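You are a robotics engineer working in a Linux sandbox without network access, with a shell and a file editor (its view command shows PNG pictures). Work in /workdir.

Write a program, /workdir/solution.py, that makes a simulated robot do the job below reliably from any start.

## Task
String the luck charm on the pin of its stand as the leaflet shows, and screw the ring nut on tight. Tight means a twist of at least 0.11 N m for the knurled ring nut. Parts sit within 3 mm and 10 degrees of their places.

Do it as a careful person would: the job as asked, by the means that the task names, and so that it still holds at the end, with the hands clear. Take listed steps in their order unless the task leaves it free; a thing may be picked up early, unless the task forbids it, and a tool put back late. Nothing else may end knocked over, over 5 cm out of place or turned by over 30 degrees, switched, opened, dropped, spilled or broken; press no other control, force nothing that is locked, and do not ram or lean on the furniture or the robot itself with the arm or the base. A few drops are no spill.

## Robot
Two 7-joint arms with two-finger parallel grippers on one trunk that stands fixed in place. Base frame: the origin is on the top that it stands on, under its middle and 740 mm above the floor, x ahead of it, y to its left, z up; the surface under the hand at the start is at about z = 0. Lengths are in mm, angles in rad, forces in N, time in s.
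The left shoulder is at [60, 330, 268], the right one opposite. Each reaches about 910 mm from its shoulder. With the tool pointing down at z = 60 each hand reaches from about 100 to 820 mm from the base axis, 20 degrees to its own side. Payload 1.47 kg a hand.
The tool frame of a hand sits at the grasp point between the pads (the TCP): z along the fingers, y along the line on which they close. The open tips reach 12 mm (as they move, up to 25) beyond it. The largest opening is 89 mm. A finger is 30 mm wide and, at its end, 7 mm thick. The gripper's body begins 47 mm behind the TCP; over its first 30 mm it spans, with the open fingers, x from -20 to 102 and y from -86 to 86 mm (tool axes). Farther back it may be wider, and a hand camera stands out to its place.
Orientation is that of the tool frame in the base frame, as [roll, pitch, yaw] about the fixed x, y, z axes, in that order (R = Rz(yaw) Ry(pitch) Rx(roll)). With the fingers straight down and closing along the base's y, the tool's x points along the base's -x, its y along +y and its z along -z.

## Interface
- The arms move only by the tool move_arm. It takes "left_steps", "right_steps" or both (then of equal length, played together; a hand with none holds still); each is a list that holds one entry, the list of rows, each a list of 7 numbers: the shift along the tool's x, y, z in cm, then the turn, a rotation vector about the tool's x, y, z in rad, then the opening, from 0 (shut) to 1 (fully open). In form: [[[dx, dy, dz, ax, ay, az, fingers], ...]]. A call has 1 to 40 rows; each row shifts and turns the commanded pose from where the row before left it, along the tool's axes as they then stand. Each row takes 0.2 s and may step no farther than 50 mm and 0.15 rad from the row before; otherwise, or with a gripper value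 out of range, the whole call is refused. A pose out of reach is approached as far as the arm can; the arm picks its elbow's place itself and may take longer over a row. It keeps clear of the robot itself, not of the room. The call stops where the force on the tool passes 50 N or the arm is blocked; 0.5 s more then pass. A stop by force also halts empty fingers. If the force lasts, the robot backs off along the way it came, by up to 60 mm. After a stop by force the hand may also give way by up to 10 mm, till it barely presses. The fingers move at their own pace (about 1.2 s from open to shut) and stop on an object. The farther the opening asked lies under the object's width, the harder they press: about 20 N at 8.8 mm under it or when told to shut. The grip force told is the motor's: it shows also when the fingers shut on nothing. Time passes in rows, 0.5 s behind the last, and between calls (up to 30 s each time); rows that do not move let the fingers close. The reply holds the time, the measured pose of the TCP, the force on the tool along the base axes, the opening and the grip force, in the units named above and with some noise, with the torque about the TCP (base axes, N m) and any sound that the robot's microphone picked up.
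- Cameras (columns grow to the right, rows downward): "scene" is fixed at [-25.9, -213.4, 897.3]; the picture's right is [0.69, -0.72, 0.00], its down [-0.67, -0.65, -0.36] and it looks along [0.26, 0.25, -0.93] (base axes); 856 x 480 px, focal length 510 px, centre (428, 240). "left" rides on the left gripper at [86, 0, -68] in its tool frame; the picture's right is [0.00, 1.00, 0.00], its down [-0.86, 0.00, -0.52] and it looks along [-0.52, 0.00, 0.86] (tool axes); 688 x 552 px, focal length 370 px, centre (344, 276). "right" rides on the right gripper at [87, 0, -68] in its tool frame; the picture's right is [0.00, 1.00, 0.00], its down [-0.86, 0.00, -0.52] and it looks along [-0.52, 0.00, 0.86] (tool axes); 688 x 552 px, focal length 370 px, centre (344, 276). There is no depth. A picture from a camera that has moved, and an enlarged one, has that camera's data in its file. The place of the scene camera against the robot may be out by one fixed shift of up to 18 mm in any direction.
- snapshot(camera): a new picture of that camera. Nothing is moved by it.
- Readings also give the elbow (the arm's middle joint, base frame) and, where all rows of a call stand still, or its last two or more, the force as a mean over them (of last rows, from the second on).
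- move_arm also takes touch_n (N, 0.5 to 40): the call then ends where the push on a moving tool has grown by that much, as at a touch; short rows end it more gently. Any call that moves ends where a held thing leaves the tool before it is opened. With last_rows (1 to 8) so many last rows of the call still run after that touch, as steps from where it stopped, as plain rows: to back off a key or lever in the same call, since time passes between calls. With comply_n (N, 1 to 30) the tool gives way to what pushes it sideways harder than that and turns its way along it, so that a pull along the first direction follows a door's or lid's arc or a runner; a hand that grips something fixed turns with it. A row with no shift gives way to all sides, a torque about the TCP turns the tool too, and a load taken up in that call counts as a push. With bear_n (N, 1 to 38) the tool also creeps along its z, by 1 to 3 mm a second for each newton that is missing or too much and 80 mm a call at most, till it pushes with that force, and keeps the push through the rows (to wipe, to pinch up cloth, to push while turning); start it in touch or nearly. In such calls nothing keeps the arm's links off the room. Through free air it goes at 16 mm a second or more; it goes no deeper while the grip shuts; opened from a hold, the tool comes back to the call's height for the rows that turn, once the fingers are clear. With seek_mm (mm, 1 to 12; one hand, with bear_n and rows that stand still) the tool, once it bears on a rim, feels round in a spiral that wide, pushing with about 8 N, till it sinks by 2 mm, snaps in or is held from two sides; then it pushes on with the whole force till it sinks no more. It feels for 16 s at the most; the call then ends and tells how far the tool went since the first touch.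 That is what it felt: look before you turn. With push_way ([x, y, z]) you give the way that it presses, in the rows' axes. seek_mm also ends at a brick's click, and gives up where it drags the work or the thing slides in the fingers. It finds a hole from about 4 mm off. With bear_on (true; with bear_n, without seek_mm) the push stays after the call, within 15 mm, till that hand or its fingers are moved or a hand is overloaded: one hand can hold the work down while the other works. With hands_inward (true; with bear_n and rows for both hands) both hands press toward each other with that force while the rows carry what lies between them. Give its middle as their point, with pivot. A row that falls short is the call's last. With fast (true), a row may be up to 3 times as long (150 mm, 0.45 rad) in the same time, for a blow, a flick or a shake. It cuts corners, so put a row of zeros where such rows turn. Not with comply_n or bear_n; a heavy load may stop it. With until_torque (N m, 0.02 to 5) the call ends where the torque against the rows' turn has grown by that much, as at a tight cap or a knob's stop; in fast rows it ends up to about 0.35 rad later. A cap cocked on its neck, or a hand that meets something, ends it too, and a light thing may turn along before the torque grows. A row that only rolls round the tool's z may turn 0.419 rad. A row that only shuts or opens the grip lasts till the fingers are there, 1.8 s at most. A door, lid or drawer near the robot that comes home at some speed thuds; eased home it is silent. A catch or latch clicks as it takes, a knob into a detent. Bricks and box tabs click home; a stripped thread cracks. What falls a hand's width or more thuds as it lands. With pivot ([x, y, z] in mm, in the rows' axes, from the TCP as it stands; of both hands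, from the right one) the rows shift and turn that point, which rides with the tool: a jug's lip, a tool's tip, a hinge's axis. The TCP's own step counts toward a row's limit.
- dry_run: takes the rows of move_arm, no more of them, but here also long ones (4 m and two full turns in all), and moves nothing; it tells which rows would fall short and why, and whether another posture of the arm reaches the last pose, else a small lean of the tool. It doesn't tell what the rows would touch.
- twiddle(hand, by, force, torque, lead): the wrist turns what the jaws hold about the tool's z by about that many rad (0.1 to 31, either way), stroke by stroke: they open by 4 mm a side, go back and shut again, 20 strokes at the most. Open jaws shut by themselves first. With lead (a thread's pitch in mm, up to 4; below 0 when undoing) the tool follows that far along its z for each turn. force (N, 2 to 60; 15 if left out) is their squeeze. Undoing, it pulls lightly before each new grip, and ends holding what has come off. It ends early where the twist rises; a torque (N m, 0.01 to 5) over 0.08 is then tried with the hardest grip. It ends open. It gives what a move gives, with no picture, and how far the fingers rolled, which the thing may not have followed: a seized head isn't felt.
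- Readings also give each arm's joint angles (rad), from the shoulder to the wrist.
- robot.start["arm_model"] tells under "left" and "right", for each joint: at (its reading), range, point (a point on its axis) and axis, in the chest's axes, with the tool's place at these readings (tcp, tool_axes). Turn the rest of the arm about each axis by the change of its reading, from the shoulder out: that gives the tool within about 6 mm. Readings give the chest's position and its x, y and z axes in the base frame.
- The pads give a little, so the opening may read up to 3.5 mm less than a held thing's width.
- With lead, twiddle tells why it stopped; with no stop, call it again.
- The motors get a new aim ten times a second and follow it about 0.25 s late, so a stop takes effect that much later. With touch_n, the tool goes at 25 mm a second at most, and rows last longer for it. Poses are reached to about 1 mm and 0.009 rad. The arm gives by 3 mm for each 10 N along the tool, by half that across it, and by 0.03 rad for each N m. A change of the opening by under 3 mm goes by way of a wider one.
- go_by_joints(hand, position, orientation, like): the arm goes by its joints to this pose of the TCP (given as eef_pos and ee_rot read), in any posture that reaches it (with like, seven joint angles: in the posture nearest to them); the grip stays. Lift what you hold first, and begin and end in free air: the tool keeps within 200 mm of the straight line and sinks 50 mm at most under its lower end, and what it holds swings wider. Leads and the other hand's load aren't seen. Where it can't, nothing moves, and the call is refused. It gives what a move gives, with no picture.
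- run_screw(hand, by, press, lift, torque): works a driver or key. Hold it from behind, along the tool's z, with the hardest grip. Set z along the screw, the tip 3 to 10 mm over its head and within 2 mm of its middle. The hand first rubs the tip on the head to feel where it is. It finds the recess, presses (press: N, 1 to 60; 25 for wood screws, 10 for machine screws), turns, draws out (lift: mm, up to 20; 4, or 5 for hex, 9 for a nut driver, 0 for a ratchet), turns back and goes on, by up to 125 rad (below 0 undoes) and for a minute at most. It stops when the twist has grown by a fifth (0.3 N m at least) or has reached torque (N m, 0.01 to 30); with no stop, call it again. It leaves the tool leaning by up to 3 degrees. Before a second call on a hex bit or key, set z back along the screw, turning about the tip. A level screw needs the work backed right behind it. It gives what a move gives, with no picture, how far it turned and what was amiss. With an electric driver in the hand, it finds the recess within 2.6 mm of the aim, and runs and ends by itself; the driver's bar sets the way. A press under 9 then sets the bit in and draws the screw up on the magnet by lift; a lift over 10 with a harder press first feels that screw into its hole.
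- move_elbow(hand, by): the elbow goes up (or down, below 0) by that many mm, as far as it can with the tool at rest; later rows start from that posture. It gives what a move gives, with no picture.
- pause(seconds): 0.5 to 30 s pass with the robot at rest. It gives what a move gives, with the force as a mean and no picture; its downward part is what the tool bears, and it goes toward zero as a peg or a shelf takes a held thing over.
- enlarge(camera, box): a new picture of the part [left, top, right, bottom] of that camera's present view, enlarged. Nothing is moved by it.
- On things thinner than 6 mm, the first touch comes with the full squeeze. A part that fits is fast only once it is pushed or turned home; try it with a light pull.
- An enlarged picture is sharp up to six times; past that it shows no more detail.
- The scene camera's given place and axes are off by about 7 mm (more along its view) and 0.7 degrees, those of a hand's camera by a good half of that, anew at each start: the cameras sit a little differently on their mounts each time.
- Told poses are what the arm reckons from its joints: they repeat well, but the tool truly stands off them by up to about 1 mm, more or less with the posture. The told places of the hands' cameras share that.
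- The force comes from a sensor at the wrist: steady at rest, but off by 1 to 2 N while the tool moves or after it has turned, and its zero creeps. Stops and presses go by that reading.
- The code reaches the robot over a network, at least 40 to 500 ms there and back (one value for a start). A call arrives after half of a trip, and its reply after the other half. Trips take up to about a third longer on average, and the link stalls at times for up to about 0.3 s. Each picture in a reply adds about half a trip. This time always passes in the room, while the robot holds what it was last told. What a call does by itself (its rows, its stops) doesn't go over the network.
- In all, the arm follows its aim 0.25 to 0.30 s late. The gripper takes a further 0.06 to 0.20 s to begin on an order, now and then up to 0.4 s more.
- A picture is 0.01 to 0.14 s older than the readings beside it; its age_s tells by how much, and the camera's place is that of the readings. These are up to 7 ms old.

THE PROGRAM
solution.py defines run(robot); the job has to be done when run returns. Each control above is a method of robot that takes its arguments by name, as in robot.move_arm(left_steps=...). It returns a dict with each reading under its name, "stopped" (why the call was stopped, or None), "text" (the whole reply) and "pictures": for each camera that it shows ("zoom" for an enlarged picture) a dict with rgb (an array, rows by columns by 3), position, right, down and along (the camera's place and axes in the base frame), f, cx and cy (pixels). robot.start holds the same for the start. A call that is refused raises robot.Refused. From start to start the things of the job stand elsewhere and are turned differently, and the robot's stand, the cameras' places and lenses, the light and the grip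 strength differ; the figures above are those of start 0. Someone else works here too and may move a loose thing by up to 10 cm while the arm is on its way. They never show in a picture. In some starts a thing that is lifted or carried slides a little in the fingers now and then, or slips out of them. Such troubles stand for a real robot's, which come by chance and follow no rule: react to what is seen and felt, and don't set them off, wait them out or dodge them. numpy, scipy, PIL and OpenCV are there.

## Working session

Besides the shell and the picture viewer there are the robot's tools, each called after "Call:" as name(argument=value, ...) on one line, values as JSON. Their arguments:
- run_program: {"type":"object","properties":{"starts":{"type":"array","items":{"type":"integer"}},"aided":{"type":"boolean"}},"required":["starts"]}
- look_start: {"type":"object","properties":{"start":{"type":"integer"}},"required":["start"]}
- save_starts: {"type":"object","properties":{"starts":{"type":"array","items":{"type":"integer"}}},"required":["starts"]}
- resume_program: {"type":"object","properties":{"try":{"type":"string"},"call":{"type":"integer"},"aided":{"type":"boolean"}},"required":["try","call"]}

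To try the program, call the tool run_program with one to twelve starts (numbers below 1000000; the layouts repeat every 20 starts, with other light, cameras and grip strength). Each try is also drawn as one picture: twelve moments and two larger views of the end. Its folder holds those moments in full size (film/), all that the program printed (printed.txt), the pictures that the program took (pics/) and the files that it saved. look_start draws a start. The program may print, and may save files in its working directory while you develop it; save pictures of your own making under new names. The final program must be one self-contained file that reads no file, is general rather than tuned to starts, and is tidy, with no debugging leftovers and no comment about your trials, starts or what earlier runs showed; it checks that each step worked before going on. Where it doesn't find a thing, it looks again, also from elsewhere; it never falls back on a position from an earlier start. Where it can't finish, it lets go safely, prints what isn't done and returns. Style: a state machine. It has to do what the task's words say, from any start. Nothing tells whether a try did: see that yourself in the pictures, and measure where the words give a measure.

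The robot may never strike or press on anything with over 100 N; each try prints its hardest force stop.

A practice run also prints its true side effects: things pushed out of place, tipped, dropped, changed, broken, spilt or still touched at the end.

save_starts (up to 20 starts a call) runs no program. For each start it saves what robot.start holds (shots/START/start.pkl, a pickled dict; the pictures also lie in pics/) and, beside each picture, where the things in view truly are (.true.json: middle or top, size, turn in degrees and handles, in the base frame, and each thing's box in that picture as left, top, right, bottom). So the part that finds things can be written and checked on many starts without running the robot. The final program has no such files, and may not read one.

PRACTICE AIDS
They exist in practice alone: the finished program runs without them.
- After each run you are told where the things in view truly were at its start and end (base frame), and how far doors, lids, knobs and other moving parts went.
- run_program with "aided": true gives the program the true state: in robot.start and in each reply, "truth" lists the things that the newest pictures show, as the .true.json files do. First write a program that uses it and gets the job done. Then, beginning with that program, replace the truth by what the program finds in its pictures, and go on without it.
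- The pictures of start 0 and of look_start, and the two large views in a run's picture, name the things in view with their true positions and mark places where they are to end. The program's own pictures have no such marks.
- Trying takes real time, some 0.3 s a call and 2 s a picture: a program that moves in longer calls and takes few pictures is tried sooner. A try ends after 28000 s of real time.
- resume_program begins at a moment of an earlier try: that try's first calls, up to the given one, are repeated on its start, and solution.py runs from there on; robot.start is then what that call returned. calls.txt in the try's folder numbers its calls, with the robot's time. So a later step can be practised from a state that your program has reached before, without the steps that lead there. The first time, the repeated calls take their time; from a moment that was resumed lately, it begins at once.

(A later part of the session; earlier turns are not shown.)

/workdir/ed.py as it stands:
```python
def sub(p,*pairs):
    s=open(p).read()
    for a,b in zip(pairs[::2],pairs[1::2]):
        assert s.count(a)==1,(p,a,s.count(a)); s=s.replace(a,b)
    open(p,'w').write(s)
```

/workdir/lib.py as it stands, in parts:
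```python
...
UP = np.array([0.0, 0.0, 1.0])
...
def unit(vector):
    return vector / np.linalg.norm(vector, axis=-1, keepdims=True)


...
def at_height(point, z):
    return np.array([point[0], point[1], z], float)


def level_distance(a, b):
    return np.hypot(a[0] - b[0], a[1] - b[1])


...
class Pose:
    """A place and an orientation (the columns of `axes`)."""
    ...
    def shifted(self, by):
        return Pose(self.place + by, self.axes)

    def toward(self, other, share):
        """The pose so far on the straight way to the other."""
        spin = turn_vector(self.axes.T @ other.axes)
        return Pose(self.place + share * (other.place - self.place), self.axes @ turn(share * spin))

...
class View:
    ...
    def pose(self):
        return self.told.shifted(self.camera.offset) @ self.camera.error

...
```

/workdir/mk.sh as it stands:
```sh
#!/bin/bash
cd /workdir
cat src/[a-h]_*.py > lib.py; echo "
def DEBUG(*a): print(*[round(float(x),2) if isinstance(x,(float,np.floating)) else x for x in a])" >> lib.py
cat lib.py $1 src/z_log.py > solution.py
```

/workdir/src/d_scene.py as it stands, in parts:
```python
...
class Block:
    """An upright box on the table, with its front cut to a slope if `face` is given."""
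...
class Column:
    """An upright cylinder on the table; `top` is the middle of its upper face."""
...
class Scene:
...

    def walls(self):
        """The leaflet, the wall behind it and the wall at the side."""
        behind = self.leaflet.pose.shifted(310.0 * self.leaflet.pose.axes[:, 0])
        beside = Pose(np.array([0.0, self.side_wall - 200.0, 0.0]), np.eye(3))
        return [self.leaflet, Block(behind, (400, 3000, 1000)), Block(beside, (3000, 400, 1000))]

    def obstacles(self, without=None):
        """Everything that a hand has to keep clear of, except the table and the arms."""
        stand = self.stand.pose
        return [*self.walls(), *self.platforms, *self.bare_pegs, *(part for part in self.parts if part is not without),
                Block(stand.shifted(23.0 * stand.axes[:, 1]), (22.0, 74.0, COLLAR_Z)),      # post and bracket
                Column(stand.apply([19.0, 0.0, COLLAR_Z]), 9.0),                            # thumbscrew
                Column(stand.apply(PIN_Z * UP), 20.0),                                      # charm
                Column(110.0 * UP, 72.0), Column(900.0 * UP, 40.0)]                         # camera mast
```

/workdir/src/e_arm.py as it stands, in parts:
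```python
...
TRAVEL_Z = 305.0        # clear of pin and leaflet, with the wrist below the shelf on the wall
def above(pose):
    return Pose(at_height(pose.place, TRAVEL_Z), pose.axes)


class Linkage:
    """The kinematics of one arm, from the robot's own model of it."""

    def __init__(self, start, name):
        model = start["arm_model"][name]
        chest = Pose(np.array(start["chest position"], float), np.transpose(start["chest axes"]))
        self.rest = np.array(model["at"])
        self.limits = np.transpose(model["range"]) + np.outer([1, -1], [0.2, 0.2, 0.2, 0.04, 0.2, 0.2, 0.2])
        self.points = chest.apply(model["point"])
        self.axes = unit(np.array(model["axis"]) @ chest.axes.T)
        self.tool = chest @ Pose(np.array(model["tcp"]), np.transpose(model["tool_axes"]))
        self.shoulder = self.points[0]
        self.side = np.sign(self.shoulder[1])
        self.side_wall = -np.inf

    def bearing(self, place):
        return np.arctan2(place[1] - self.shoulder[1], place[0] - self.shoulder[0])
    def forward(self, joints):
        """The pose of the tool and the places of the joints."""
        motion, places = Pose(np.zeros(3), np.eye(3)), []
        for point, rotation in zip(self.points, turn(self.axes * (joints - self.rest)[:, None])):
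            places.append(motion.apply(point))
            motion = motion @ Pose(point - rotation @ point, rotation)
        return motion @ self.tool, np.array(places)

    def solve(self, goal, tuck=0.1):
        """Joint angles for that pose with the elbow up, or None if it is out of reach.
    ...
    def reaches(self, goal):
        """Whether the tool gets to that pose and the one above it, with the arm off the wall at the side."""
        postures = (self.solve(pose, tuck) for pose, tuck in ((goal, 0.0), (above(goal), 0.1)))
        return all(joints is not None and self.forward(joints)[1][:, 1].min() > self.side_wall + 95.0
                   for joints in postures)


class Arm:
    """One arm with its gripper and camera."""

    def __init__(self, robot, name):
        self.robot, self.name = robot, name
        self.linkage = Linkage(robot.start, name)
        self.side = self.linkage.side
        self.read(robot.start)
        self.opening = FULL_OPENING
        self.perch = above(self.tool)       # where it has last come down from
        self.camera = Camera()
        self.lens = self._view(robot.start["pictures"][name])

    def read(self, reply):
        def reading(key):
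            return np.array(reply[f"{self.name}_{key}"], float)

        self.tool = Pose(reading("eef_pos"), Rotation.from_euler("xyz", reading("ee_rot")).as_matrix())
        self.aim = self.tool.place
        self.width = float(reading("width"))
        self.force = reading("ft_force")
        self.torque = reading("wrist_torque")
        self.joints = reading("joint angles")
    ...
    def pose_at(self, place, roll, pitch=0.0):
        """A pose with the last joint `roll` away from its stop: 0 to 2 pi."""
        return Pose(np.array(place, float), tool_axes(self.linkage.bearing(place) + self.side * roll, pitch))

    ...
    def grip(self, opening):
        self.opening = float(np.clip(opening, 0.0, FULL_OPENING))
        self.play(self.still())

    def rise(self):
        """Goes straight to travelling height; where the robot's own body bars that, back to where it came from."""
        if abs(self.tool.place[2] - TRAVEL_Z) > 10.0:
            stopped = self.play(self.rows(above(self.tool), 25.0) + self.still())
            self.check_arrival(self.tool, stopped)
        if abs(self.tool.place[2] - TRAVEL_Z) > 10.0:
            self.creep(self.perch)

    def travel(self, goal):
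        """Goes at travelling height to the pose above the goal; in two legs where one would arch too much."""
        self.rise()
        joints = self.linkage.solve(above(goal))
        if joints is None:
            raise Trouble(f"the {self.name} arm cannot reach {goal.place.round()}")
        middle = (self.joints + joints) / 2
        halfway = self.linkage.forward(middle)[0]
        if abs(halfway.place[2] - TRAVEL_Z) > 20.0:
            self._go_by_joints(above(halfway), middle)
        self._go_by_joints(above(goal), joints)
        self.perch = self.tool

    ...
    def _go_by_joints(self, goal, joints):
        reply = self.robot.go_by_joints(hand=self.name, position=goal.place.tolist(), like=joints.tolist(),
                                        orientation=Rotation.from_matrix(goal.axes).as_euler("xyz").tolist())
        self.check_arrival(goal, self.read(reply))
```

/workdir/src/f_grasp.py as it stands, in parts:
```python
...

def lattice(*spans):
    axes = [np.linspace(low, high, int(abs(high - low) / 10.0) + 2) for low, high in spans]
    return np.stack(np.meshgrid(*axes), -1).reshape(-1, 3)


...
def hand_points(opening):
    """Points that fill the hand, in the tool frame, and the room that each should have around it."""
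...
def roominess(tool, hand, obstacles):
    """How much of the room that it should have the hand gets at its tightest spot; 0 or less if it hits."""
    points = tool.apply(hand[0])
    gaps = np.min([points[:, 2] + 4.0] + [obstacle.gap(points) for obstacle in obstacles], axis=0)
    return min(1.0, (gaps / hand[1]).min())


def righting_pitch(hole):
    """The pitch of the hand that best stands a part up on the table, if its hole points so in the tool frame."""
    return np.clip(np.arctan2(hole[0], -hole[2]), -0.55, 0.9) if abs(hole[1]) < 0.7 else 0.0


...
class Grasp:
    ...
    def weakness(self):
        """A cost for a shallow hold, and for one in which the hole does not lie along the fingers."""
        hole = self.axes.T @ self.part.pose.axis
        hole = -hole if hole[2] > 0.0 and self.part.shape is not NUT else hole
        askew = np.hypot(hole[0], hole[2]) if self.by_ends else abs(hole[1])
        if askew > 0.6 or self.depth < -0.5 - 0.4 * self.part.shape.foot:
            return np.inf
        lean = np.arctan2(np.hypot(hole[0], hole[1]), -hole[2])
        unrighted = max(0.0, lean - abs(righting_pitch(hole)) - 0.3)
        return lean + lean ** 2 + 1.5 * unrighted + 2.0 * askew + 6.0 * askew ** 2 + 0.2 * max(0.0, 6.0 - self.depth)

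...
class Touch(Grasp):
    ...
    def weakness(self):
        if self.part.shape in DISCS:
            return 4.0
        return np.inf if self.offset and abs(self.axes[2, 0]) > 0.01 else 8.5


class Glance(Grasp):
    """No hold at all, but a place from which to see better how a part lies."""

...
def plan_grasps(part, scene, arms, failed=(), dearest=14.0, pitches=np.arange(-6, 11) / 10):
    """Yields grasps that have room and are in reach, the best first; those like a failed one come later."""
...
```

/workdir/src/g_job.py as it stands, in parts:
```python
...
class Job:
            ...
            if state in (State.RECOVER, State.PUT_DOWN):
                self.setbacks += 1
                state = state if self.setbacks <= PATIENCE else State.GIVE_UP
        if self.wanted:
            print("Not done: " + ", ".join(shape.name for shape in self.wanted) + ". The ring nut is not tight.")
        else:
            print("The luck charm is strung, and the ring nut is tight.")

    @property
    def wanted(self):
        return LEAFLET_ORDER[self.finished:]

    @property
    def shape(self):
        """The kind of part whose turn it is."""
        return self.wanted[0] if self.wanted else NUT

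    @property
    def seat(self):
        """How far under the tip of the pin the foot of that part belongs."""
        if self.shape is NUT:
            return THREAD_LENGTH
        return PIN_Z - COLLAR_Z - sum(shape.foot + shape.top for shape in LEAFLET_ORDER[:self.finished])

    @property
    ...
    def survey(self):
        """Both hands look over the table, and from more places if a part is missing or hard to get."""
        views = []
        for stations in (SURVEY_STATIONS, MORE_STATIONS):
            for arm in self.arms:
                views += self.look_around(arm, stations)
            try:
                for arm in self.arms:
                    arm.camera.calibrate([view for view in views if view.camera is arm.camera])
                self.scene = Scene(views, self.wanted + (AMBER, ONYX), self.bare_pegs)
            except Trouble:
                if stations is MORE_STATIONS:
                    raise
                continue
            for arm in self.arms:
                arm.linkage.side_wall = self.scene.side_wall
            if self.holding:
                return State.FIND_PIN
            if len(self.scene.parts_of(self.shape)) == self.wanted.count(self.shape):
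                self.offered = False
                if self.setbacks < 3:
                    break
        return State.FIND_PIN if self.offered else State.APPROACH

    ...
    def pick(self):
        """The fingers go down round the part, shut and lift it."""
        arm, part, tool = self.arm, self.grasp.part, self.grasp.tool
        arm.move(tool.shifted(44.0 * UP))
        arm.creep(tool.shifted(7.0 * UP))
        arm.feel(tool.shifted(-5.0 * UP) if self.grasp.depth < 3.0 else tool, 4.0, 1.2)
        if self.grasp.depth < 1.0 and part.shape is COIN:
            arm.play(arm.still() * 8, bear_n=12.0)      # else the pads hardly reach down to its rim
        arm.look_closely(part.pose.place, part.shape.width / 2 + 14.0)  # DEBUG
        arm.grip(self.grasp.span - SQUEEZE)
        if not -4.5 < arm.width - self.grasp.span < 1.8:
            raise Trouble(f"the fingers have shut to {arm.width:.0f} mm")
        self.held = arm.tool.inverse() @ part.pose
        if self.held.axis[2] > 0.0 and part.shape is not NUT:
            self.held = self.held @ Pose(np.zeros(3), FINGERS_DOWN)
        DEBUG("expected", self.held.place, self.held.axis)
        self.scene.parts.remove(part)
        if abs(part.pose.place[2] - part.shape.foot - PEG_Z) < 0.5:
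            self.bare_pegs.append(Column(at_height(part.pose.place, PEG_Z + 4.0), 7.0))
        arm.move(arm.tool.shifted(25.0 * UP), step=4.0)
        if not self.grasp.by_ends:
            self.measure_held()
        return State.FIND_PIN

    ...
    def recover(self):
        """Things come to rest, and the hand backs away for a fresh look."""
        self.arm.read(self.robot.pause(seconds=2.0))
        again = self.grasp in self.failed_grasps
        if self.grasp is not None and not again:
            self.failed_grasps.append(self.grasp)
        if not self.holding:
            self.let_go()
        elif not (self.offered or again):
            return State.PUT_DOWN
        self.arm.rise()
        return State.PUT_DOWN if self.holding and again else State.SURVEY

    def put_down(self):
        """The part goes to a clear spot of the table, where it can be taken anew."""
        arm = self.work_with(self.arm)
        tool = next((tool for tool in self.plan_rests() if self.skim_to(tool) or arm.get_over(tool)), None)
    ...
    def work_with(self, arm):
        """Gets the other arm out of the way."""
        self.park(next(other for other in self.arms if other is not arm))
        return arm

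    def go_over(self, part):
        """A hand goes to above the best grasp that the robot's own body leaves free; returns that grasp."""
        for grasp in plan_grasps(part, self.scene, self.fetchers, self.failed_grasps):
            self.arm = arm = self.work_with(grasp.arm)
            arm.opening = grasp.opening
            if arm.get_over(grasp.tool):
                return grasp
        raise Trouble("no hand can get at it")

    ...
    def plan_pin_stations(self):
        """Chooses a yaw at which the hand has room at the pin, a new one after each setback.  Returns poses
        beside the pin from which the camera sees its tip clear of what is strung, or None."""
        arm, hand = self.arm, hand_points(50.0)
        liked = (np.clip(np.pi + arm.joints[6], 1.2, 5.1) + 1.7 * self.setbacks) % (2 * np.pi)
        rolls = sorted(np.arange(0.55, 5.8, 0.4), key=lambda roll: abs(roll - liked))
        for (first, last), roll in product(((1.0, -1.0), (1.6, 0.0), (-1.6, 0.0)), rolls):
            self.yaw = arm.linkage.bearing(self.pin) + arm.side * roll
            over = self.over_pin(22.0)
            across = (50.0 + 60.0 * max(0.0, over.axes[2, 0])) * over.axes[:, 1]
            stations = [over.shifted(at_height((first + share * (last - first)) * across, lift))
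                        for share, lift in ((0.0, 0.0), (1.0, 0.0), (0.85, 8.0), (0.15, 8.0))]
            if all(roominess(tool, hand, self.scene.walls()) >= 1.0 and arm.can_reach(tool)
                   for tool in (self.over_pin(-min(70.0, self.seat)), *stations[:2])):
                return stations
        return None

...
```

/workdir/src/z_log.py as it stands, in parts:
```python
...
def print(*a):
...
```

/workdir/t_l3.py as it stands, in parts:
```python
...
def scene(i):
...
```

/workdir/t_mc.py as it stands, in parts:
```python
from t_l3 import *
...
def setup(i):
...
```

```bash
cd /workdir && python3 - <<'E'
from ed import sub
s=open('src/f_grasp.py').read()
a=s.index('def lattice('); b=s.index('def righting_pitch(')
block=s[a:b]; open('src/f_grasp.py','w').write(s[:a]+s[b:])
sub('src/e_arm.py','class Linkage:',block+'class Linkage:',
'''        self.side_wall = -np.inf
''','''        self.side_wall = -np.inf
        self.barriers = []      # what stands in the way at travelling height
''',
'''                   for joints in postures)

''','''                   for joints in postures)

    def drawn_in(self, joints, radius):
        """A like posture at travelling height, with the tool at most so far from the shoulder; or None."""
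        tool = above(self.forward(joints)[0])
        outward = at_height(tool.place - self.shoulder, 0.0)
        return self.solve(tool.shifted(min(0.0, radius - np.linalg.norm(outward)) * unit(outward)))

    def stops_between(self, first, last, hand):
        """Postures by way of which the hand neither arches out of its travelling height nor sweeps a barrier."""
        best = (-np.inf, [])
        for legs, radius in ((1, np.inf), (2, np.inf), (4, np.inf), (4, 400.0), (4, 340.0), (4, 280.0)):
            stops = (self.drawn_in(joints, radius) for joints in np.linspace(first, last, legs + 1)[1:-1])
            stops = [joints for joints in stops if joints is not None]
            tools = [self.forward(joints)[0] for leg in zip([first, *stops], [*stops, last])
                     for joints in np.linspace(*leg, 1 + 24 // legs)[1:]]
            ease = min(min(roominess(tool, hand, self.barriers), 3.0 - abs(tool.place[2] - TRAVEL_Z) / 10.0)
                       for tool in tools)
            if ease >= 1.0:
                return stops
            if ease > best[0] + 0.05:
                best = (ease, stops)
        return best[1]

''',
'''        """Goes at travelling height to the pose above the goal; in two legs where one would arch too much."""
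''','''        """Goes at travelling height to the pose above the goal."""
''',
'''        middle = (self.joints + joints) / 2
        halfway = self.linkage.forward(middle)[0]
        if abs(halfway.place[2] - TRAVEL_Z) > 20.0:
            self._go_by_joints(above(halfway), middle)
''','''        for stop in self.linkage.stops_between(self.joints, joints, hand_points(round(self.width))):
            self._go_by_joints(self.linkage.forward(stop)[0], stop)
''')
sub('src/d_scene.py',
'''    def walls(self):
        """The leaflet, the wall behind it and the wall at the side."""
        behind = self.leaflet.pose.shifted(310.0 * self.leaflet.pose.axes[:, 0])
        beside = Pose(np.array([0.0, self.side_wall - 200.0, 0.0]), np.eye(3))
        return [self.leaflet, Block(behind, (400, 3000, 1000)), Block(beside, (3000, 400, 1000))]
''','''    def barriers(self):
        """The tall things: the leaflet, the wall behind it, the wall at the side and the robot's camera mast."""
        behind = Pose(self.leaflet.pose.place + [310.0, 0.0, 0.0], np.eye(3))
        beside = Pose(np.array([0.0, self.side_wall - 200.0, 0.0]), np.eye(3))
        return [self.leaflet, Block(behind, (400, 3000, 1000)), Block(beside, (3000, 400, 1000)),
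                Column(900.0 * UP, 40.0)]
''',
'''        return [*self.walls(), *self.platforms, *self.bare_pegs, *(part for part in self.parts if part is not without),
''','''        return [*self.barriers(), *self.platforms, *self.bare_pegs,
                *(part for part in self.parts if part is not without),
''',
'''                Column(110.0 * UP, 72.0), Column(900.0 * UP, 40.0)]                         # camera mast''',
'''                Column(110.0 * UP, 72.0)]                                                   # foot of the mast''')
sub('src/g_job.py','self.scene.walls()','self.scene.barriers()',
'''                arm.linkage.side_wall = self.scene.side_wall
''','''                arm.linkage.side_wall, arm.linkage.barriers = self.scene.side_wall, self.scene.barriers()
''',
'''        for grasp in plan_grasps(part, self.scene, self.fetchers, self.failed_grasps):
            self.arm = arm = self.work_with(grasp.arm)
            arm.opening = grasp.opening
''','''        self.arm.rise()
        for grasp in plan_grasps(part, self.scene, self.fetchers, self.failed_grasps):
            self.arm = arm = self.work_with(grasp.arm)
            if arm.opening != grasp.opening:
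                arm.grip(grasp.opening)
''',
'''        if not -4.5 < arm.width - self.grasp.span < 1.8:''','''        if not -4.5 < arm.width - self.grasp.span < 1.8 + 7.0 * min(self.grasp.askew, 0.3):''')
sub('src/f_grasp.py',
'''    @property
    def opening(self):
        return self.span''','''    @property
    def askew(self):
        """The sine of the angle by which the pads have to turn the part, so as to lie flat on it."""
        x, y, z = self.axes.T @ self.part.pose.axis
        return np.hypot(x, z) if self.by_ends else abs(y)

    @property
    def opening(self):
        return self.span''',
'''        hole = self.axes.T @ self.part.pose.axis
''','''        hole, askew = self.axes.T @ self.part.pose.axis, self.askew
''',
'''        askew = np.hypot(hole[0], hole[2]) if self.by_ends else abs(hole[1])
''','',
'''        return np.inf if self.offset and abs(self.axes[2, 0]) > 0.01 else 8.5
''','''        return np.inf if self.offset and abs(self.axes[2, 0]) > 0.01 else 8.5

    def resembles(self, other):
        return isinstance(other, Touch) and level_distance(self.part.pose.place, other.part.pose.place) < 15.0
''')
E
./mk.sh; cat > t_route.py <<'E'
from t_mc import *
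rng=np.random.default_rng(0)
for i in (7,9,16,6):
    S,arms=setup(i); N={}; t0=time.time(); n=0
    for a in arms:
        K=a.linkage; K.barriers=S.barriers(); hand=hand_points(50); G=[]
        while len(G)<40:
            p=a.pose_at([rng.uniform(100,S.leaflet.pose.place[0]+30),a.side*rng.uniform(-200,500),305],rng.uniform(.5,5.8),rng.uniform(-.5,.6))
            if rng.random()<.3: p=a.pose_at([300,max(a.side*540,S.side_wall+175),305],.7)
            j=K.solve(p)
            if j is not None and roominess(p,hand,K.barriers)>=.5: G.append((p,j))
        for (p,j),(q,k) in zip(G,G[1:]):
            st=K.stops_between(j,k,hand); n+=1; N[len(st)]=N.get(len(st),0)+1
            T=[K.forward(x)[0] for leg in zip([j,*st],[*st,k]) for x in np.linspace(*leg,20)]
            r=min(roominess(t,hand,K.barriers) for t in T); dz=max(abs(t.place[2]-305) for t in T)
            if r<.45 or dz>24: print(i,a.name,p.place,q.place,len(st),'room %.1f dz %.0f'%(r,dz),[round(min(roominess(t,hand,[b]) for t in T),1) for b in K.barriers])
    print(i,N,'%.2fs'%((time.time()-t0)/n))
E
timeout 500 python3 t_route.py
```

```text
7 left [418.55 224.65 305.  ] [ 384.73 -198.08  305.  ] 3 room 1.0 dz 26 [1.0, 1.0, 1.0, 1.0]
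7 left [ 314.42 -180.14  305.  ] [300. 540. 305.] 3 room 1.0 dz 28 [1.0, 1.0, 1.0, 1.0]
7 left [292.86 215.75 305.  ] [ 417.58 -169.85  305.  ] 3 room 0.8 dz 25 [1.0, np.float64(0.8), 1.0, 1.0]
7 left [ 417.58 -169.85  305.  ] [300. 540. 305.] 3 room -0.6 dz 39 [1.0, np.float64(-0.6), 1.0, 1.0]
7 {3: 15, 1: 13, 0: 50} 0.07s
9 left [328.75 455.6  305.  ] [ 463.26 -166.21  305.  ] 3 room 1.0 dz 26 [1.0, 1.0, 1.0, 1.0]
9 right [ 211.33 -329.16  305.  ] [439.9  189.82 305.  ] 3 room -0.9 dz 48 [1.0, np.float64(-0.9), np.float64(-0.2), 1.0]
9 right [439.9  189.82 305.  ] [ 448.53 -126.67  305.  ] 0 room 0.1 dz 26 [1.0, np.float64(0.1), 1.0, 1.0]
9 {0: 60, 1: 12, 3: 6} 0.05s
16 {0: 54, 3: 14, 1: 10} 0.06s
6 left [ 374.84 -180.58  305.  ] [162.53 121.33 305.  ] 3 room 1.0 dz 32 [1.0, 1.0, 1.0, 1.0]
6 {1: 17, 0: 56, 3: 5} 0.05s
```

```bash
cd /workdir && python3 - <<'E'
from ed import sub
s=open('src/e_arm.py').read()
a=s.index('    def drawn_in('); b=s.index('            tools = [self.forward(joints)[0] for leg')
sub('src/e_arm.py',s[a:b],'''    def stop_at(self, first, last, share, inward):
        """A posture on the way from the first to the last, with the tool at travelling height: on the arc
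        that the joints make if `inward` is None, else so many mm inside of the straight line."""
        start, tool, end = (self.forward(first + part * (last - first))[0] for part in (0.0, share, 1.0))
        if inward is not None:
            place = start.toward(end, share).place
            tool = Pose(place + inward * unit(self.shoulder - place), tool.axes)
        return self.solve(above(tool))

    def stops_between(self, first, last, hand):
        """Postures by way of which the hand neither arches out of its travelling height nor sweeps a barrier."""
        best = (-np.inf, [])
        for legs, inward in ((1, None), (2, None), (2, 0.0), (4, None), (4, 0.0), (6, 40.0), (6, 90.0)):
            stops = (self.stop_at(first, last, leg / legs, inward) for leg in range(1, legs))
            stops = [joints for joints in stops if joints is not None]
''')
E
./mk.sh; timeout 500 python3 t_route.py
```

```text
7 {1: 22, 3: 4, 0: 50, 5: 2} 0.05s
9 {0: 59, 1: 14, 3: 4, 5: 1} 0.05s
16 {0: 54, 5: 3, 1: 13, 3: 8} 0.07s
6 {1: 18, 0: 56, 3: 3, 5: 1} 0.05s
```

```bash
cd /workdir && ./mk.sh src/x_drop.py; cp -r src /tmp/src_bak2
```

```text
(no output)
```

Call:
run_program(starts=[5,11,16,17,27,21], aided=true)

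```text
start 5: the program crashed; ended at 961 s after 396 calls; force stops 0; side effects: none; picture: runs/021_start5/film.png
truly, at the start (base frame, mm): stringing stand middle [281.0, -116.0, 106.0], turned -84.0 degrees; rosewood bead middle [349.0, 73.0, 17.0], turned 74.0 degrees; large brass coin middle [285.0, -250.0, 19.0], turned -90.0 degrees; jade disc middle [355.0, -250.0, 23.0], turned -90.0 degrees; lacquer bead middle [338.0, 250.0, 13.0], turned 165.0 degrees; jade disc middle [355.0, -325.0, 23.0], turned -90.0 degrees; large brass coin middle [285.0, -325.0, 19.0], turned -90.0 degrees; porcelain bead middle [401.0, -135.0, 9.0], turned -41.0 degrees; knurled ring nut middle [293.0, -467.0, 19.0], turned 163.0 degrees; luck charm leaflet middle [530.0, -115.0, 133.0], turned -90.0 degrees; amber bead middle [337.0, 24.0, 18.0], turned -85.0 degrees; coin board middle [320.0, -315.0, 11.0], turned -90.0 degrees; bead board middle [297.0, 86.0, 4.0], turned -85.0 degrees; onyx bead middle [257.0, 148.0, 17.0], turned -85.0 degrees
truly, at the end (base frame, mm): stringing stand middle [281.0, -116.0, 106.0], turned -84.0 degrees; rosewood bead middle [349.0, 73.0, 17.0], turned 74.0 degrees; large brass coin middle [285.0, -250.0, 19.0], turned -90.0 degrees; jade disc middle [355.0, -250.0, 23.0], turned -90.0 degrees; lacquer bead middle [338.0, 250.0, 13.0], turned 165.0 degrees; jade disc middle [355.0, -325.0, 23.0], turned -90.0 degrees; large brass coin middle [285.0, -325.0, 19.0], turned -90.0 degrees; porcelain bead middle [401.0, -135.0, 9.0], turned -41.0 degrees; knurled ring nut middle [283.0, -518.0, 11.0], turned -17.0 degrees; coin board middle [320.0, -315.0, 11.0], turned -90.0 degrees; bamboo washing basket middle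 [100.0, 650.0, 38.0], turned -90.0 degrees
e "<frozen runpy>", line 203, in _run_module_as_main
  File "<frozen runpy>", line 88, in _run_code
  File "solution.py", line 1715, in run
    try: _run(_Proxy(robot))
         ~~~~^^^^^^^^^^^^^^^
  File "solution.py", line 1629, in run
    Job(robot).run()
    ~~~~~~~~~~~~~~^^
  File "solution.py", line 1210, in run
    state = getattr(self, state.name.lower())()
  File "solution.py", line 1287, in approach
    self.measure_loose(part)
    ~~~~~~~~~~~~~~~~~~^^^^^^
  File "solution.py", line 1652, in measure_loose
    try: _loose(self, part)
         ~~~~~~^^^^^^^^^^^^
  File "solution.py", line 1571, in measure_loose
    part.pose = max(poses, key=lambda pose: self.scene.odds(part, pose) * sum(
                ~~~^^^^^^^^^^^^^^^^^^^^^^^^^^^^^^^^^^^^^^^^^^^^^^^^^^^^^^^^^^^
        best_fit(shape, [pose], seen, 3.0, (2.0, 2.0, 2.0, 0.02, 0.02, 0.02)).weight() for seen in part.views))
        ^^^^^^^^^^^^^^^^^^^^^^^^^^^^^^^^^^^^^^^^^^^^^^^^^^^^^^^^^^^^^^^^^^^^^^^^^^^^^^^^^^^^^^^^^^^^^^^^^^^^^^^
  File "solution.py", line 1571, in <lambda>
    part.pose = max(poses, key=lambda pose: self.scene.odds(part, pose) * sum(
                                                                          ~~~^
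        best_fit(shape, [pose], seen, 3.0, (2.0, 2.0, 2.0, 0.02, 0.02, 0.02)).weight() for seen in part.views))
        ^^^^^^^^^^^^^^^^^^^^^^^^^^^^^^^^^^^^^^^^^^^^^^^^^^^^^^^^^^^^^^^^^^^^^^^^^^^^^^^^^^^^^^^^^^^^^^^^^^^^^^
  File "solution.py", line 1572, in <genexpr>
    best_fit(shape, [pose], seen, 3.0, (2.0, 2.0, 2.0, 0.02, 0.02, 0.02)).weight() for seen in part.views))
    ~~~~~~~~^^^^^^^^^^^^^^^^^^^^^^^^^^^^^^^^^^^^^^^^^^^^^^^^^^^^^^^^^^^^^
  File "solution.py", line 483, in best_fit
    found = sorted((search(shape, guess, view, radius) for guess in guesses), key=Match.weight, reverse=True)
  File "solution.py", line 483, in <genexpr>
    found = sorted((search(shape, guess, view, radius) for guess in guesses), key=Match.weight, reverse=True)
                    ~~~~~~^^^^^^^^^^^^^^^^^^^^^^^^^^^^
  File "solution.py", line 466, in search
    jump = np.linalg.norm(sample(view.tone, inner) - sample(view.tone, outer, np.nan), axis=2)
                          ~~~~~~^^^^^^^^^^^^^^^^^^
  File "solution.py", line 294, in sample
    grid = grid.reshape(-1, grid.shape[-2] if grid.ndim > 1 else 1, 2)
ValueError: cannot reshape array of size 0 into shape (0,2)

start 11: the program ran to its end; ended at 1714 s after 991 calls; force stops 0; side effects: ch wood is still touched; picture: runs/021_start11/film.png
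truly, at the start (base frame, mm): stringing stand middle [289.0, -67.0, 106.0], turned 173.0 degrees; rosewood bead middle [374.0, 268.0, 9.0], turned -87.0 degrees; large brass coin middle [335.0, -200.0, 19.0], turned -90.0 degrees; jade disc middle [405.0, -200.0, 23.0], turned -90.0 degrees; lacquer bead middle [435.0, 149.0, 21.0], turned -94.0 degrees; jade disc middle [405.0, -275.0, 23.0], turned -90.0 degrees; large brass coin middle [335.0, -275.0, 19.0], turned -90.0 degrees; porcelain bead middle [411.0, -89.0, 9.0], turned 173.0 degrees; knurled ring nut middle [320.0, -428.0, 19.0], turned 146.0 degrees; luck charm leaflet middle [564.0, -80.0, 133.0], turned -89.0 degrees; amber bead middle [405.0, 70.0, 18.0], turned -90.0 degrees; coin board middle [370.0, -265.0, 11.0], turned -90.0 degrees; bead board middle [370.0, 135.0, 4.0], turned -90.0 degrees; onyx bead middle [335.0, 200.0, 17.0], turned -90.0 degrees
truly, at the end (base frame, mm): stringing stand middle [289.0, -67.0, 106.0], turned 173.0 degrees; rosewood bead middle [329.0, 249.0, 35.0], turned -7.0 degrees; large brass coin middle [290.0, -207.0, 6.0], turned -143.0 degrees; jade disc middle [501.0, -351.0, 5.0], turned -9.0 degrees; lacquer bead middle [289.0, 279.0, 13.0], turned 81.0 degrees; jade disc middle [405.0, -276.0, 23.0], turned -90.0 degrees; large brass coin middle [336.0, -276.0, 19.0], turned -90.0 degrees; porcelain bead middle [411.0, -89.0, 9.0], turned 173.0 degrees; knurled ring nut middle [320.0, -428.0, 19.0], turned 146.0 degrees; onyx bead middle [331.0, 199.0, 17.0], turned -92.0 degrees; bead board middle [370.0, 135.0, 4.0], turned -90.0 degrees; amber bead middle [405.0, 70.0, 18.0], turned -90.0 degrees; coin board middle [371.0, -266.0, 11.0], turned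 -90.0 degrees; luck charm leaflet middle [564.0, -80.0, 133.0], turned -89.0 degrees

start 16: the program ran to its end; ended at 1627 s after 803 calls; force stops 0; side effects: ch wood is still touched; picture: runs/021_start16/film.png
truly, at the start (base frame, mm): stringing stand middle [173.0, 79.0, 106.0], turned -81.0 degrees; rosewood bead middle [334.0, 365.0, 9.0], turned -141.0 degrees; large brass coin middle [185.0, -50.0, 19.0], turned -90.0 degrees; jade disc middle [255.0, -50.0, 23.0], turned -90.0 degrees; jade disc middle [255.0, -125.0, 23.0], turned -90.0 degrees; large brass coin middle [185.0, -125.0, 19.0], turned -90.0 degrees; porcelain bead middle [250.0, 336.0, 17.0], turned -18.0 degrees; knurled ring nut middle [180.0, -175.0, 27.0], turned 111.0 degrees; luck charm leaflet middle [433.0, 83.0, 133.0], turned -89.0 degrees; coin board middle [220.0, -115.0, 11.0], turned -90.0 degrees; amber bead middle [255.0, 220.0, 18.0], turned -90.0 degrees; bead board middle [220.0, 285.0, 4.0], turned -90.0 degrees
truly, at the end (base frame, mm): stringing stand middle [173.0, 79.0, 106.0], turned -81.0 degrees; rosewood bead middle [350.0, 369.0, 37.0], turned 126.0 degrees; large brass coin middle [93.0, 24.0, 1.0], turned -55.0 degrees; jade disc middle [289.0, 42.0, 5.0], turned -175.0 degrees; lacquer bead middle [284.0, 420.0, 13.0], turned -96.0 degrees; jade disc middle [255.0, -125.0, 23.0], turned -90.0 degrees; large brass coin middle [185.0, -125.0, 19.0], turned -90.0 degrees; porcelain bead middle [250.0, 336.0, 17.0], turned -18.0 degrees; knurled ring nut middle [180.0, -175.0, 27.0], turned 111.0 degrees; bead board middle [220.0, 285.0, 4.0], turned -90.0 degrees; onyx bead middle [185.0, 350.0, 17.0], turned -90.0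 degrees; amber bead middle [255.0, 220.0, 18.0], turned -90.0 degrees; luck charm leaflet middle [433.0, 83.0, 133.0], turned -89.0 degrees; coin board middle [220.0, -115.0, 11.0], turned -90.0 degrees

start 17: the program ran to its end; ended at 1734 s after 892 calls; force stops 0; side effects: ch nut is still touched; picture: runs/021_start17/film.png
truly, at the start (base frame, mm): stringing stand middle [309.0, 46.0, 106.0], turned -179.0 degrees; rosewood bead middle [256.0, -98.0, 9.0], turned -55.0 degrees; large brass coin middle [335.0, -100.0, 19.0], turned -90.0 degrees; jade disc middle [405.0, -100.0, 23.0], turned -90.0 degrees; lacquer bead middle [501.0, 320.0, 13.0], turned 164.0 degrees; jade disc middle [405.0, -175.0, 23.0], turned -90.0 degrees; large brass coin middle [335.0, -175.0, 19.0], turned -90.0 degrees; porcelain bead middle [251.0, 197.0, 9.0], turned -175.0 degrees; knurled ring nut middle [420.0, 31.0, 19.0], turned 87.0 degrees; luck charm leaflet middle [574.0, 7.0, 133.0], turned -91.0 degrees; amber bead middle [385.0, 194.0, 18.0], turned -89.0 degrees; coin board middle [370.0, -165.0, 11.0], turned -90.0 degrees; bead board middle [349.0, 259.0, 4.0], turned -89.0 degrees; onyx bead middle [313.0, 323.0, 17.0], turned -89.0 degrees
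truly, at the end (base frame, mm): stringing stand middle [309.0, 46.0, 106.0], turned -179.0 degrees; rosewood bead middle [170.0, -50.0, 9.0], turned -41.0 degrees; large brass coin middle [287.0, -106.0, 6.0], turned 172.0 degrees; jade disc middle [231.0, -171.0, 5.0], turned -131.0 degrees; lacquer bead middle [503.0, 323.0, 13.0], turned 164.0 degrees; jade disc middle [405.0, -175.0, 23.0], turned -90.0 degrees; large brass coin middle [335.0, -175.0, 19.0], turned -90.0 degrees; porcelain bead middle [251.0, 197.0, 9.0], turned -175.0 degrees; knurled ring nut middle [470.0, 370.0, 44.0], turned 29.0 degrees; onyx bead middle [313.0, 323.0, 17.0], turned -89.0 degrees; bead board middle [349.0, 259.0, 4.0], turned -89.0 degrees; amber bead middle [385.0, 194.0, 18.0], turned -89.0 degrees; luck charm leaflet middle [574.0, 7.0, 133.0], turned -91.0 degrees; coin board middle [370.0, -165.0, 11.0], turned -90.0 degrees

start 27: the program ran to its end; ended at 1906 s after 961 calls; force stops 0; side effects: none; picture: runs/021_start27/film.png
truly, at the start (base frame, mm): stringing stand middle [189.0, -124.0, 106.0], turned -93.0 degrees; rosewood bead middle [77.0, -17.0, 9.0], turned -108.0 degrees; large brass coin middle [185.0, -250.0, 19.0], turned -90.0 degrees; jade disc middle [255.0, -250.0, 23.0], turned -90.0 degrees; lacquer bead middle [337.0, 164.0, 13.0], turned 123.0 degrees; jade disc middle [255.0, -325.0, 23.0], turned -90.0 degrees; large brass coin middle [185.0, -325.0, 19.0], turned -90.0 degrees; porcelain bead middle [317.0, 248.0, 9.0], turned -9.0 degrees; knurled ring nut middle [272.0, -403.0, 27.0], turned 141.0 degrees; luck charm leaflet middle [419.0, -108.0, 133.0], turned -91.0 degrees; amber bead middle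 [238.0, 34.0, 18.0], turned -90.0 degrees; bead board middle [203.0, 99.0, 4.0], turned -90.0 degrees; coin board middle [220.0, -315.0, 11.0], turned -90.0 degrees
truly, at the end (base frame, mm): stringing stand middle [189.0, -124.0, 106.0], turned -93.0 degrees; rosewood bead middle [77.0, -17.0, 9.0], turned -108.0 degrees; large brass coin middle [180.0, -220.0, 9.0], turned -85.0 degrees; jade disc middle [255.0, -250.0, 23.0], turned -90.0 degrees; lacquer bead middle [337.0, 164.0, 13.0], turned 123.0 degrees; jade disc middle [255.0, -325.0, 23.0], turned -90.0 degrees; large brass coin middle [185.0, -325.0, 19.0], turned -90.0 degrees; porcelain bead middle [410.0, 310.0, 9.0], turned 1.0 degrees; knurled ring nut middle [290.0, -472.0, 19.0], turned 112.0 degrees; coin board middle [220.0, -315.0, 11.0], turned -90.0 degrees; luck charm leaflet middle [419.0, -108.0, 133.0], turned -91.0 degrees; red t-shirt middle [99.0, 657.0, 43.0], its own corners (two of the hem, then the upper outer ends) [[18.0, 669.0, 7.0], [107.0, 684.0, 6.0], [118.0, 557.0, 6.0], [45.0, 733.0, 7.0]], the middle of its top edge [187.0, 597.0, 7.0], 16% lying open; amber bead middle [238.0, 34.0, 18.0], turned -90.0 degrees; bamboo washing basket middle [0.0, 650.0, 38.0], turned -90.0 degrees; bead board middle [203.0, 99.0, 4.0], turned -90.0 degrees

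start 21: the program ran to its end; ended at 1794 s after 820 calls; force stops 0; side effects: ch red is still touched; picture: runs/021_start21/film.png
truly, at the start (base frame, mm): stringing stand middle [210.0, -61.0, 106.0], turned -95.0 degrees; rosewood bead middle [332.0, -105.0, 9.0], turned 29.0 degrees; large brass coin middle [235.0, -200.0, 19.0], turned -90.0 degrees; jade disc middle [305.0, -200.0, 23.0], turned -90.0 degrees; lacquer bead middle [264.0, 266.0, 13.0], turned -35.0 degrees; jade disc middle [305.0, -275.0, 23.0], turned -90.0 degrees; large brass coin middle [235.0, -275.0, 19.0], turned -90.0 degrees; porcelain bead middle [272.0, 121.0, 17.0], turned -115.0 degrees; knurled ring nut middle [162.0, -214.0, 19.0], turned -85.0 degrees; luck charm leaflet middle [473.0, -69.0, 133.0], turned -91.0 degrees; amber bead middle [307.0, 82.0, 18.0], turned -89.0 degrees; bead board middle [270.0, 146.0, 4.0], turned -89.0 degrees; coin board middle [270.0, -265.0, 11.0], turned -90.0 degrees; onyx bead middle [234.0, 210.0, 17.0], turned -89.0 degrees
truly, at the end (base frame, mm): stringing stand middle [210.0, -61.0, 106.0], turned -95.0 degrees; rosewood bead middle [332.0, -105.0, 9.0], turned 29.0 degrees; large brass coin middle [350.0, -326.0, 6.0], turned 134.0 degrees; jade disc middle [410.0, -351.0, 5.0], turned 3.0 degrees; lacquer bead middle [391.0, 327.0, 38.0], turned -7.0 degrees; jade disc middle [305.0, -275.0, 23.0], turned -90.0 degrees; large brass coin middle [279.0, -375.0, 6.0], turned -146.0 degrees; porcelain bead middle [272.0, 121.0, 17.0], turned -115.0 degrees; knurled ring nut middle [137.0, 177.0, 19.0], turned 167.0 degrees; onyx bead middle [234.0, 210.0, 17.0], turned -89.0 degrees; bead board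 middle [270.0, 146.0, 4.0], turned -89.0 degrees; amber bead middle [307.0, 82.0, 18.0], turned -89.0 degrees; coin board middle [270.0, -265.0, 11.0], turned -90.0 degrees; luck charm leaflet middle [473.0, -69.0, 133.0], turned -91.0 degrees; red t-shirt middle [149.0, 707.0, 43.0], its own corners (two of the hem, then the upper outer ends) [[68.0, 719.0, 7.0], [157.0, 734.0, 6.0], [168.0, 607.0, 6.0], [95.0, 783.0, 7.0]], the middle of its top edge [237.0, 647.0, 7.0], 16% lying open
```

```bash
cd /workdir && python3 sd.py 021 | sed -E 's/ t[0-9]+ (t[0-9]+)/ \1/g' | cut -c1-600
```

```text
== runs/021_start11
 rose:
 bras: g
    #48 drop [ 334 -200  152]: g OK1
    #95 drop [ 335 -200  245]: g g(Gr p0.0 c3.37) PUT_DOWN g(Gr p0.0 c1.2) [#166 e4 t30/16] t16 g(Gr p0.0 c1.68) t16 OK2
 lacq: g [#203 e66 t0/0] !!#203 APPROACH: it is not where it was!! g
    #250 drop [395 203 249]: g OK1
    #297 drop [390 200 124]: g t83 g(Gl p0.9 c1.94) t83 OK1
 bras: g(Gr p0.0 c1.6) t16
    #380 drop [ 282 -207  244]: g(Gr p0.0 c3.04) t22 g(Gr p-0.3 c2.61) t22 g(Gr p-0.3 c3.73) t22 !!#445 PICK: the fingers have shut to 30 mm!! g(Gr p0.0 c3.04) t20 g(Gr p0.3 c2.66) t20 !!#500 PICK: the fingers have shut to 30 mm!! g(Tr p0.1 c4.16) t20 DRAW_OUT !!#574 DRAW_OUT: it had to be drawn into the open first!! g(Gr p0.0 c1.6) PUT_DOWN g(Gr p-0.2 c1.81) t16 g(Gr p-0.2 c2.21) t16 OK5
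    #686 drop [ 283 -206  132]: g(Gr p0.0 c1.68) [#721 e4 t30/17] t17 g(Gr p0.0 c2.4) t17 OK1
 jade: g
    #767 drop [ 406 -200  110]: g OK1
    #814 drop [ 405 -202  278]: g t34 g(Gr p0.4 c0.7) t34 OK1
 rose: g
    #899 drop [374 269 136]: g OK1
    #946 drop [373 272 141]: g(Gl p-0.1 c1.68) OK1 | Not done: rosewood bead, brass
== runs/021_start16
 rose:
 jade: g
    #47 drop [255 -50 289]: g t30 g(Gr p0.5 c0.66) t30 OK1
    #103 drop [236 -52 254]: g [#138 e3 t0/26] [#140 e3 t0/26] OK1
 bras: g
    #175 drop [185 -51 160]: g t24 g(Gr p0.0 c0.67) t24 OK1
    #232 drop [169 -53 219]: g t25 g(Gr p0.0 c0.69) t25 OK1 g(Gr p0.0 c1.13) [#302 e10 t52/17] t17 g(Gr p0.0 c2.41) t17
    #323 drop [130 -77 186]: g(Tl p-0.5 c6.75) g(Tl p0.6 c5.96) DRAW_OUT !!#375 DRAW_OUT: there is no way to draw it out!! g(Tl p-0.5 c6.75) g(Tl p0.6 c6.07) DRAW_OUT !!#428 DRAW_OUT: there is no way to draw it out!! g(Tl p0.7 c6.84) [#492 e15 t60/0] [#494 e16 t73/0] g(Tl p0.8 c4.79) [#506 e17 t71/0] [#508 e17 t72/0] DRAW_OUT !!#515 DRAW_OUT: it had to be drawn into the open first!! g(Tl p0.7 c6.84) !!#582 APPROACH: it is not where it was!! g(Tl p0.7 c6.84) !!#648 APPROACH: it is not where it was!!
 rose: g
    #724 drop [334 364 240]: g t81 g(Gl p0.0 c6.59) t81 PUT_DOWN g(Gl p0.9 c2.33) t81 OK2 | Not done: rosewood bead, brass
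== runs/021_start17
 rose:
 jade: g
    #46 drop [ 405 -101  255]: g t30 g(Gr p0.3 c0.66) t30 OK1
    #102 drop [ 390 -113  190]: g [#137 e5 t0/18] [#139 e5 t0/18] OK1
 bras: g
    #174 drop [ 336 -103  235]: g t25 g(Gr p0.0 c0.67) t25 OK1
    #230 drop [ 336 -115  239]: g g(Gr p0.0 c3.36) PUT_DOWN g(Gr p0.0 c1.09) [#301 e4 t30/16] t16 g(Gr p0.0 c1.76) t16 OK2 g(Gr p0.0 c1.05) t16 g(Gr p0.0 c1.56) t16
    #355 drop [ 280 -105  126]: g(Gr p0.0 c3.03) t19 g(Gr p-0.4 c3.07) t19 [#402 e4 t16/19] g(Gr p-0.6 c3.47) t19 [#412 e4 t16/19] PUT_DOWN g(Gr p0.0 c1.01) [#436 e4 t30/15] t15 g(Gr p0.0 c1.48) t15 OK2
    #457 drop [ 280 -106  118]: g(Gr p0.1 c1.49) t16 g(Gr p0.1 c2.02) t16 OK1
 rose: g
    #538 drop [257 -99 106]: g OK1
    #585 drop [ 252 -102  151]: g t81 g(Gr p0.6 c2.44) t81 PUT_DOWN !!#642 PUT_DOWN: the right arm was stopped in row 15 (right hand): the held t!! g OK3
 ring: g
    #743 drop [420  33 244]: g t90 g(Gl p0.9 c2.54) t90 PUT_DOWN g OK2
    #823 drop [474 282 226]: g OK1 g | Not done: ring nut, rosewood b
== runs/021_start21
 rose:
 bras: g
    #48 drop [ 235 -199  276]: g g(Tr p0.1 c4.13) DRAW_OUT !!#103 DRAW_OUT: it had to be drawn into the open first!! g(Gr p0.0 c1.19) g(Gr p0.0 c1.68) PUT_DOWN g OK3
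    #186 drop [ 237 -272  304]: g t23 g(Gr p0.2 c0.97) t23 OK1
 ring: g(Gr p-0.3 c1.3)
    #266 drop [ 162 -213  260]: g(Gr p-0.3 c1.29) t90 g(Gr p-0.5 c3.69) t90 PUT_DOWN <#328 leant> <#329 leant> !!#329 PUT_DOWN: the right arm was stopped by something in its way!! <#330 leant> PUT_DOWN <#331 leant> <#333 leant> !!#333 PUT_DOWN: the right arm was stopped in row 2 (right hand): the arm was!! PUT_DOWN g [#354 e79 t0/0] !!#354 APPROACH: it is not where it was!!
 jade: g t40 g(Gr p0.3 c0.85) t40 !!#438 PICK: it has slipped out of the fingers!! g t18 g t18
    #494 drop [ 293 -216  107]: g [#529 e3 t14/0] g(Gr p0.0 c2.66) OK1
    #551 drop [ 292 -221  143]: g g(Gr p0.0 c2.66) OK1
 lacq: g
    #637 drop [263 266 257]: g t83 g(Gl p-0.3 c6.0) t83 PUT_DOWN g(Gl p-0.6 c2.69) t83 h0.42 PUT_DOWN g OK3
    #741 drop [347 339 118]: g t83 g(Gl p-0.3 c2.87) t83 PUT_DOWN g OK2 | Not done: lacquer bead, rosewo
== runs/021_start27
 rose:
 ring: g
    #47 drop [ 273 -403  125]: g OK1
    #94 drop [ 273 -403  103]: g OK1
 porc: g
    #167 drop [317 248 252]: g OK1
    #214 drop [382 273 212]: g OK1
 bras: g(Gr p-0.3 c0.74)
    #287 drop [ 188 -249  203]: g(Gr p0.8 c4.36) g(Tr p0.4 c4.46) DRAW_OUT !!#353 DRAW_OUT: there is no way to draw it out!! g(Gr p0.8 c4.36) g(Tr p0.4 c4.46) DRAW_OUT !!#418 DRAW_OUT: there is no way to draw it out!! g(Gr p0.8 c4.36) g(Tr p0.4 c4.45) DRAW_OUT !!#516 DRAW_OUT: there is no way to draw it out!! g(Gr p0.8 c4.36) g(Tr p0.4 c4.45) DRAW_OUT !!#622 DRAW_OUT: there is no way to draw it out!! g(Gr p0.8 c4.36) g(Tr p0.4 c4.45) DRAW_OUT !!#729 DRAW_OUT: there is no way to draw it out!! g(Gr p0.8 c4.36) g(Tr p0.4 c4.46) DRAW_OUT !!#823 DRAW_OUT: there is no way to draw it out!! g(Gr p0.8 
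== runs/021_start5
 rose:
 ring: g
    #48 drop [ 292 -468  234]: g t90 g(Gr p-0.6 c2.94) t90 PUT_DOWN g OK2
    #131 drop [ 351 -469  231]: g(Gr p-0.3 c1.29) t90 g(Gr p0.8 c4.32) t90 !!#177 APPROACH: the right arm fell short of its aim!! g(Gr p-0.3 c1.29) t90 g(Gr p0.8 c4.32) t90 !!#223 APPROACH: the right arm fell short of its aim!! g(Gr p-0.3 c1.29) t90 g(Gr p0.8 c4.31) t90 !!#297 APPROACH: the right arm fell short of its aim!! g(Gr p-0.3 c1.29) t90 g(Gr p0.3 c6.83) t90 PUT_DOWN g(Gr p-0.6 c2.97) t90 | Traceback (most recent call la | ValueError: cannot reshape arr
```

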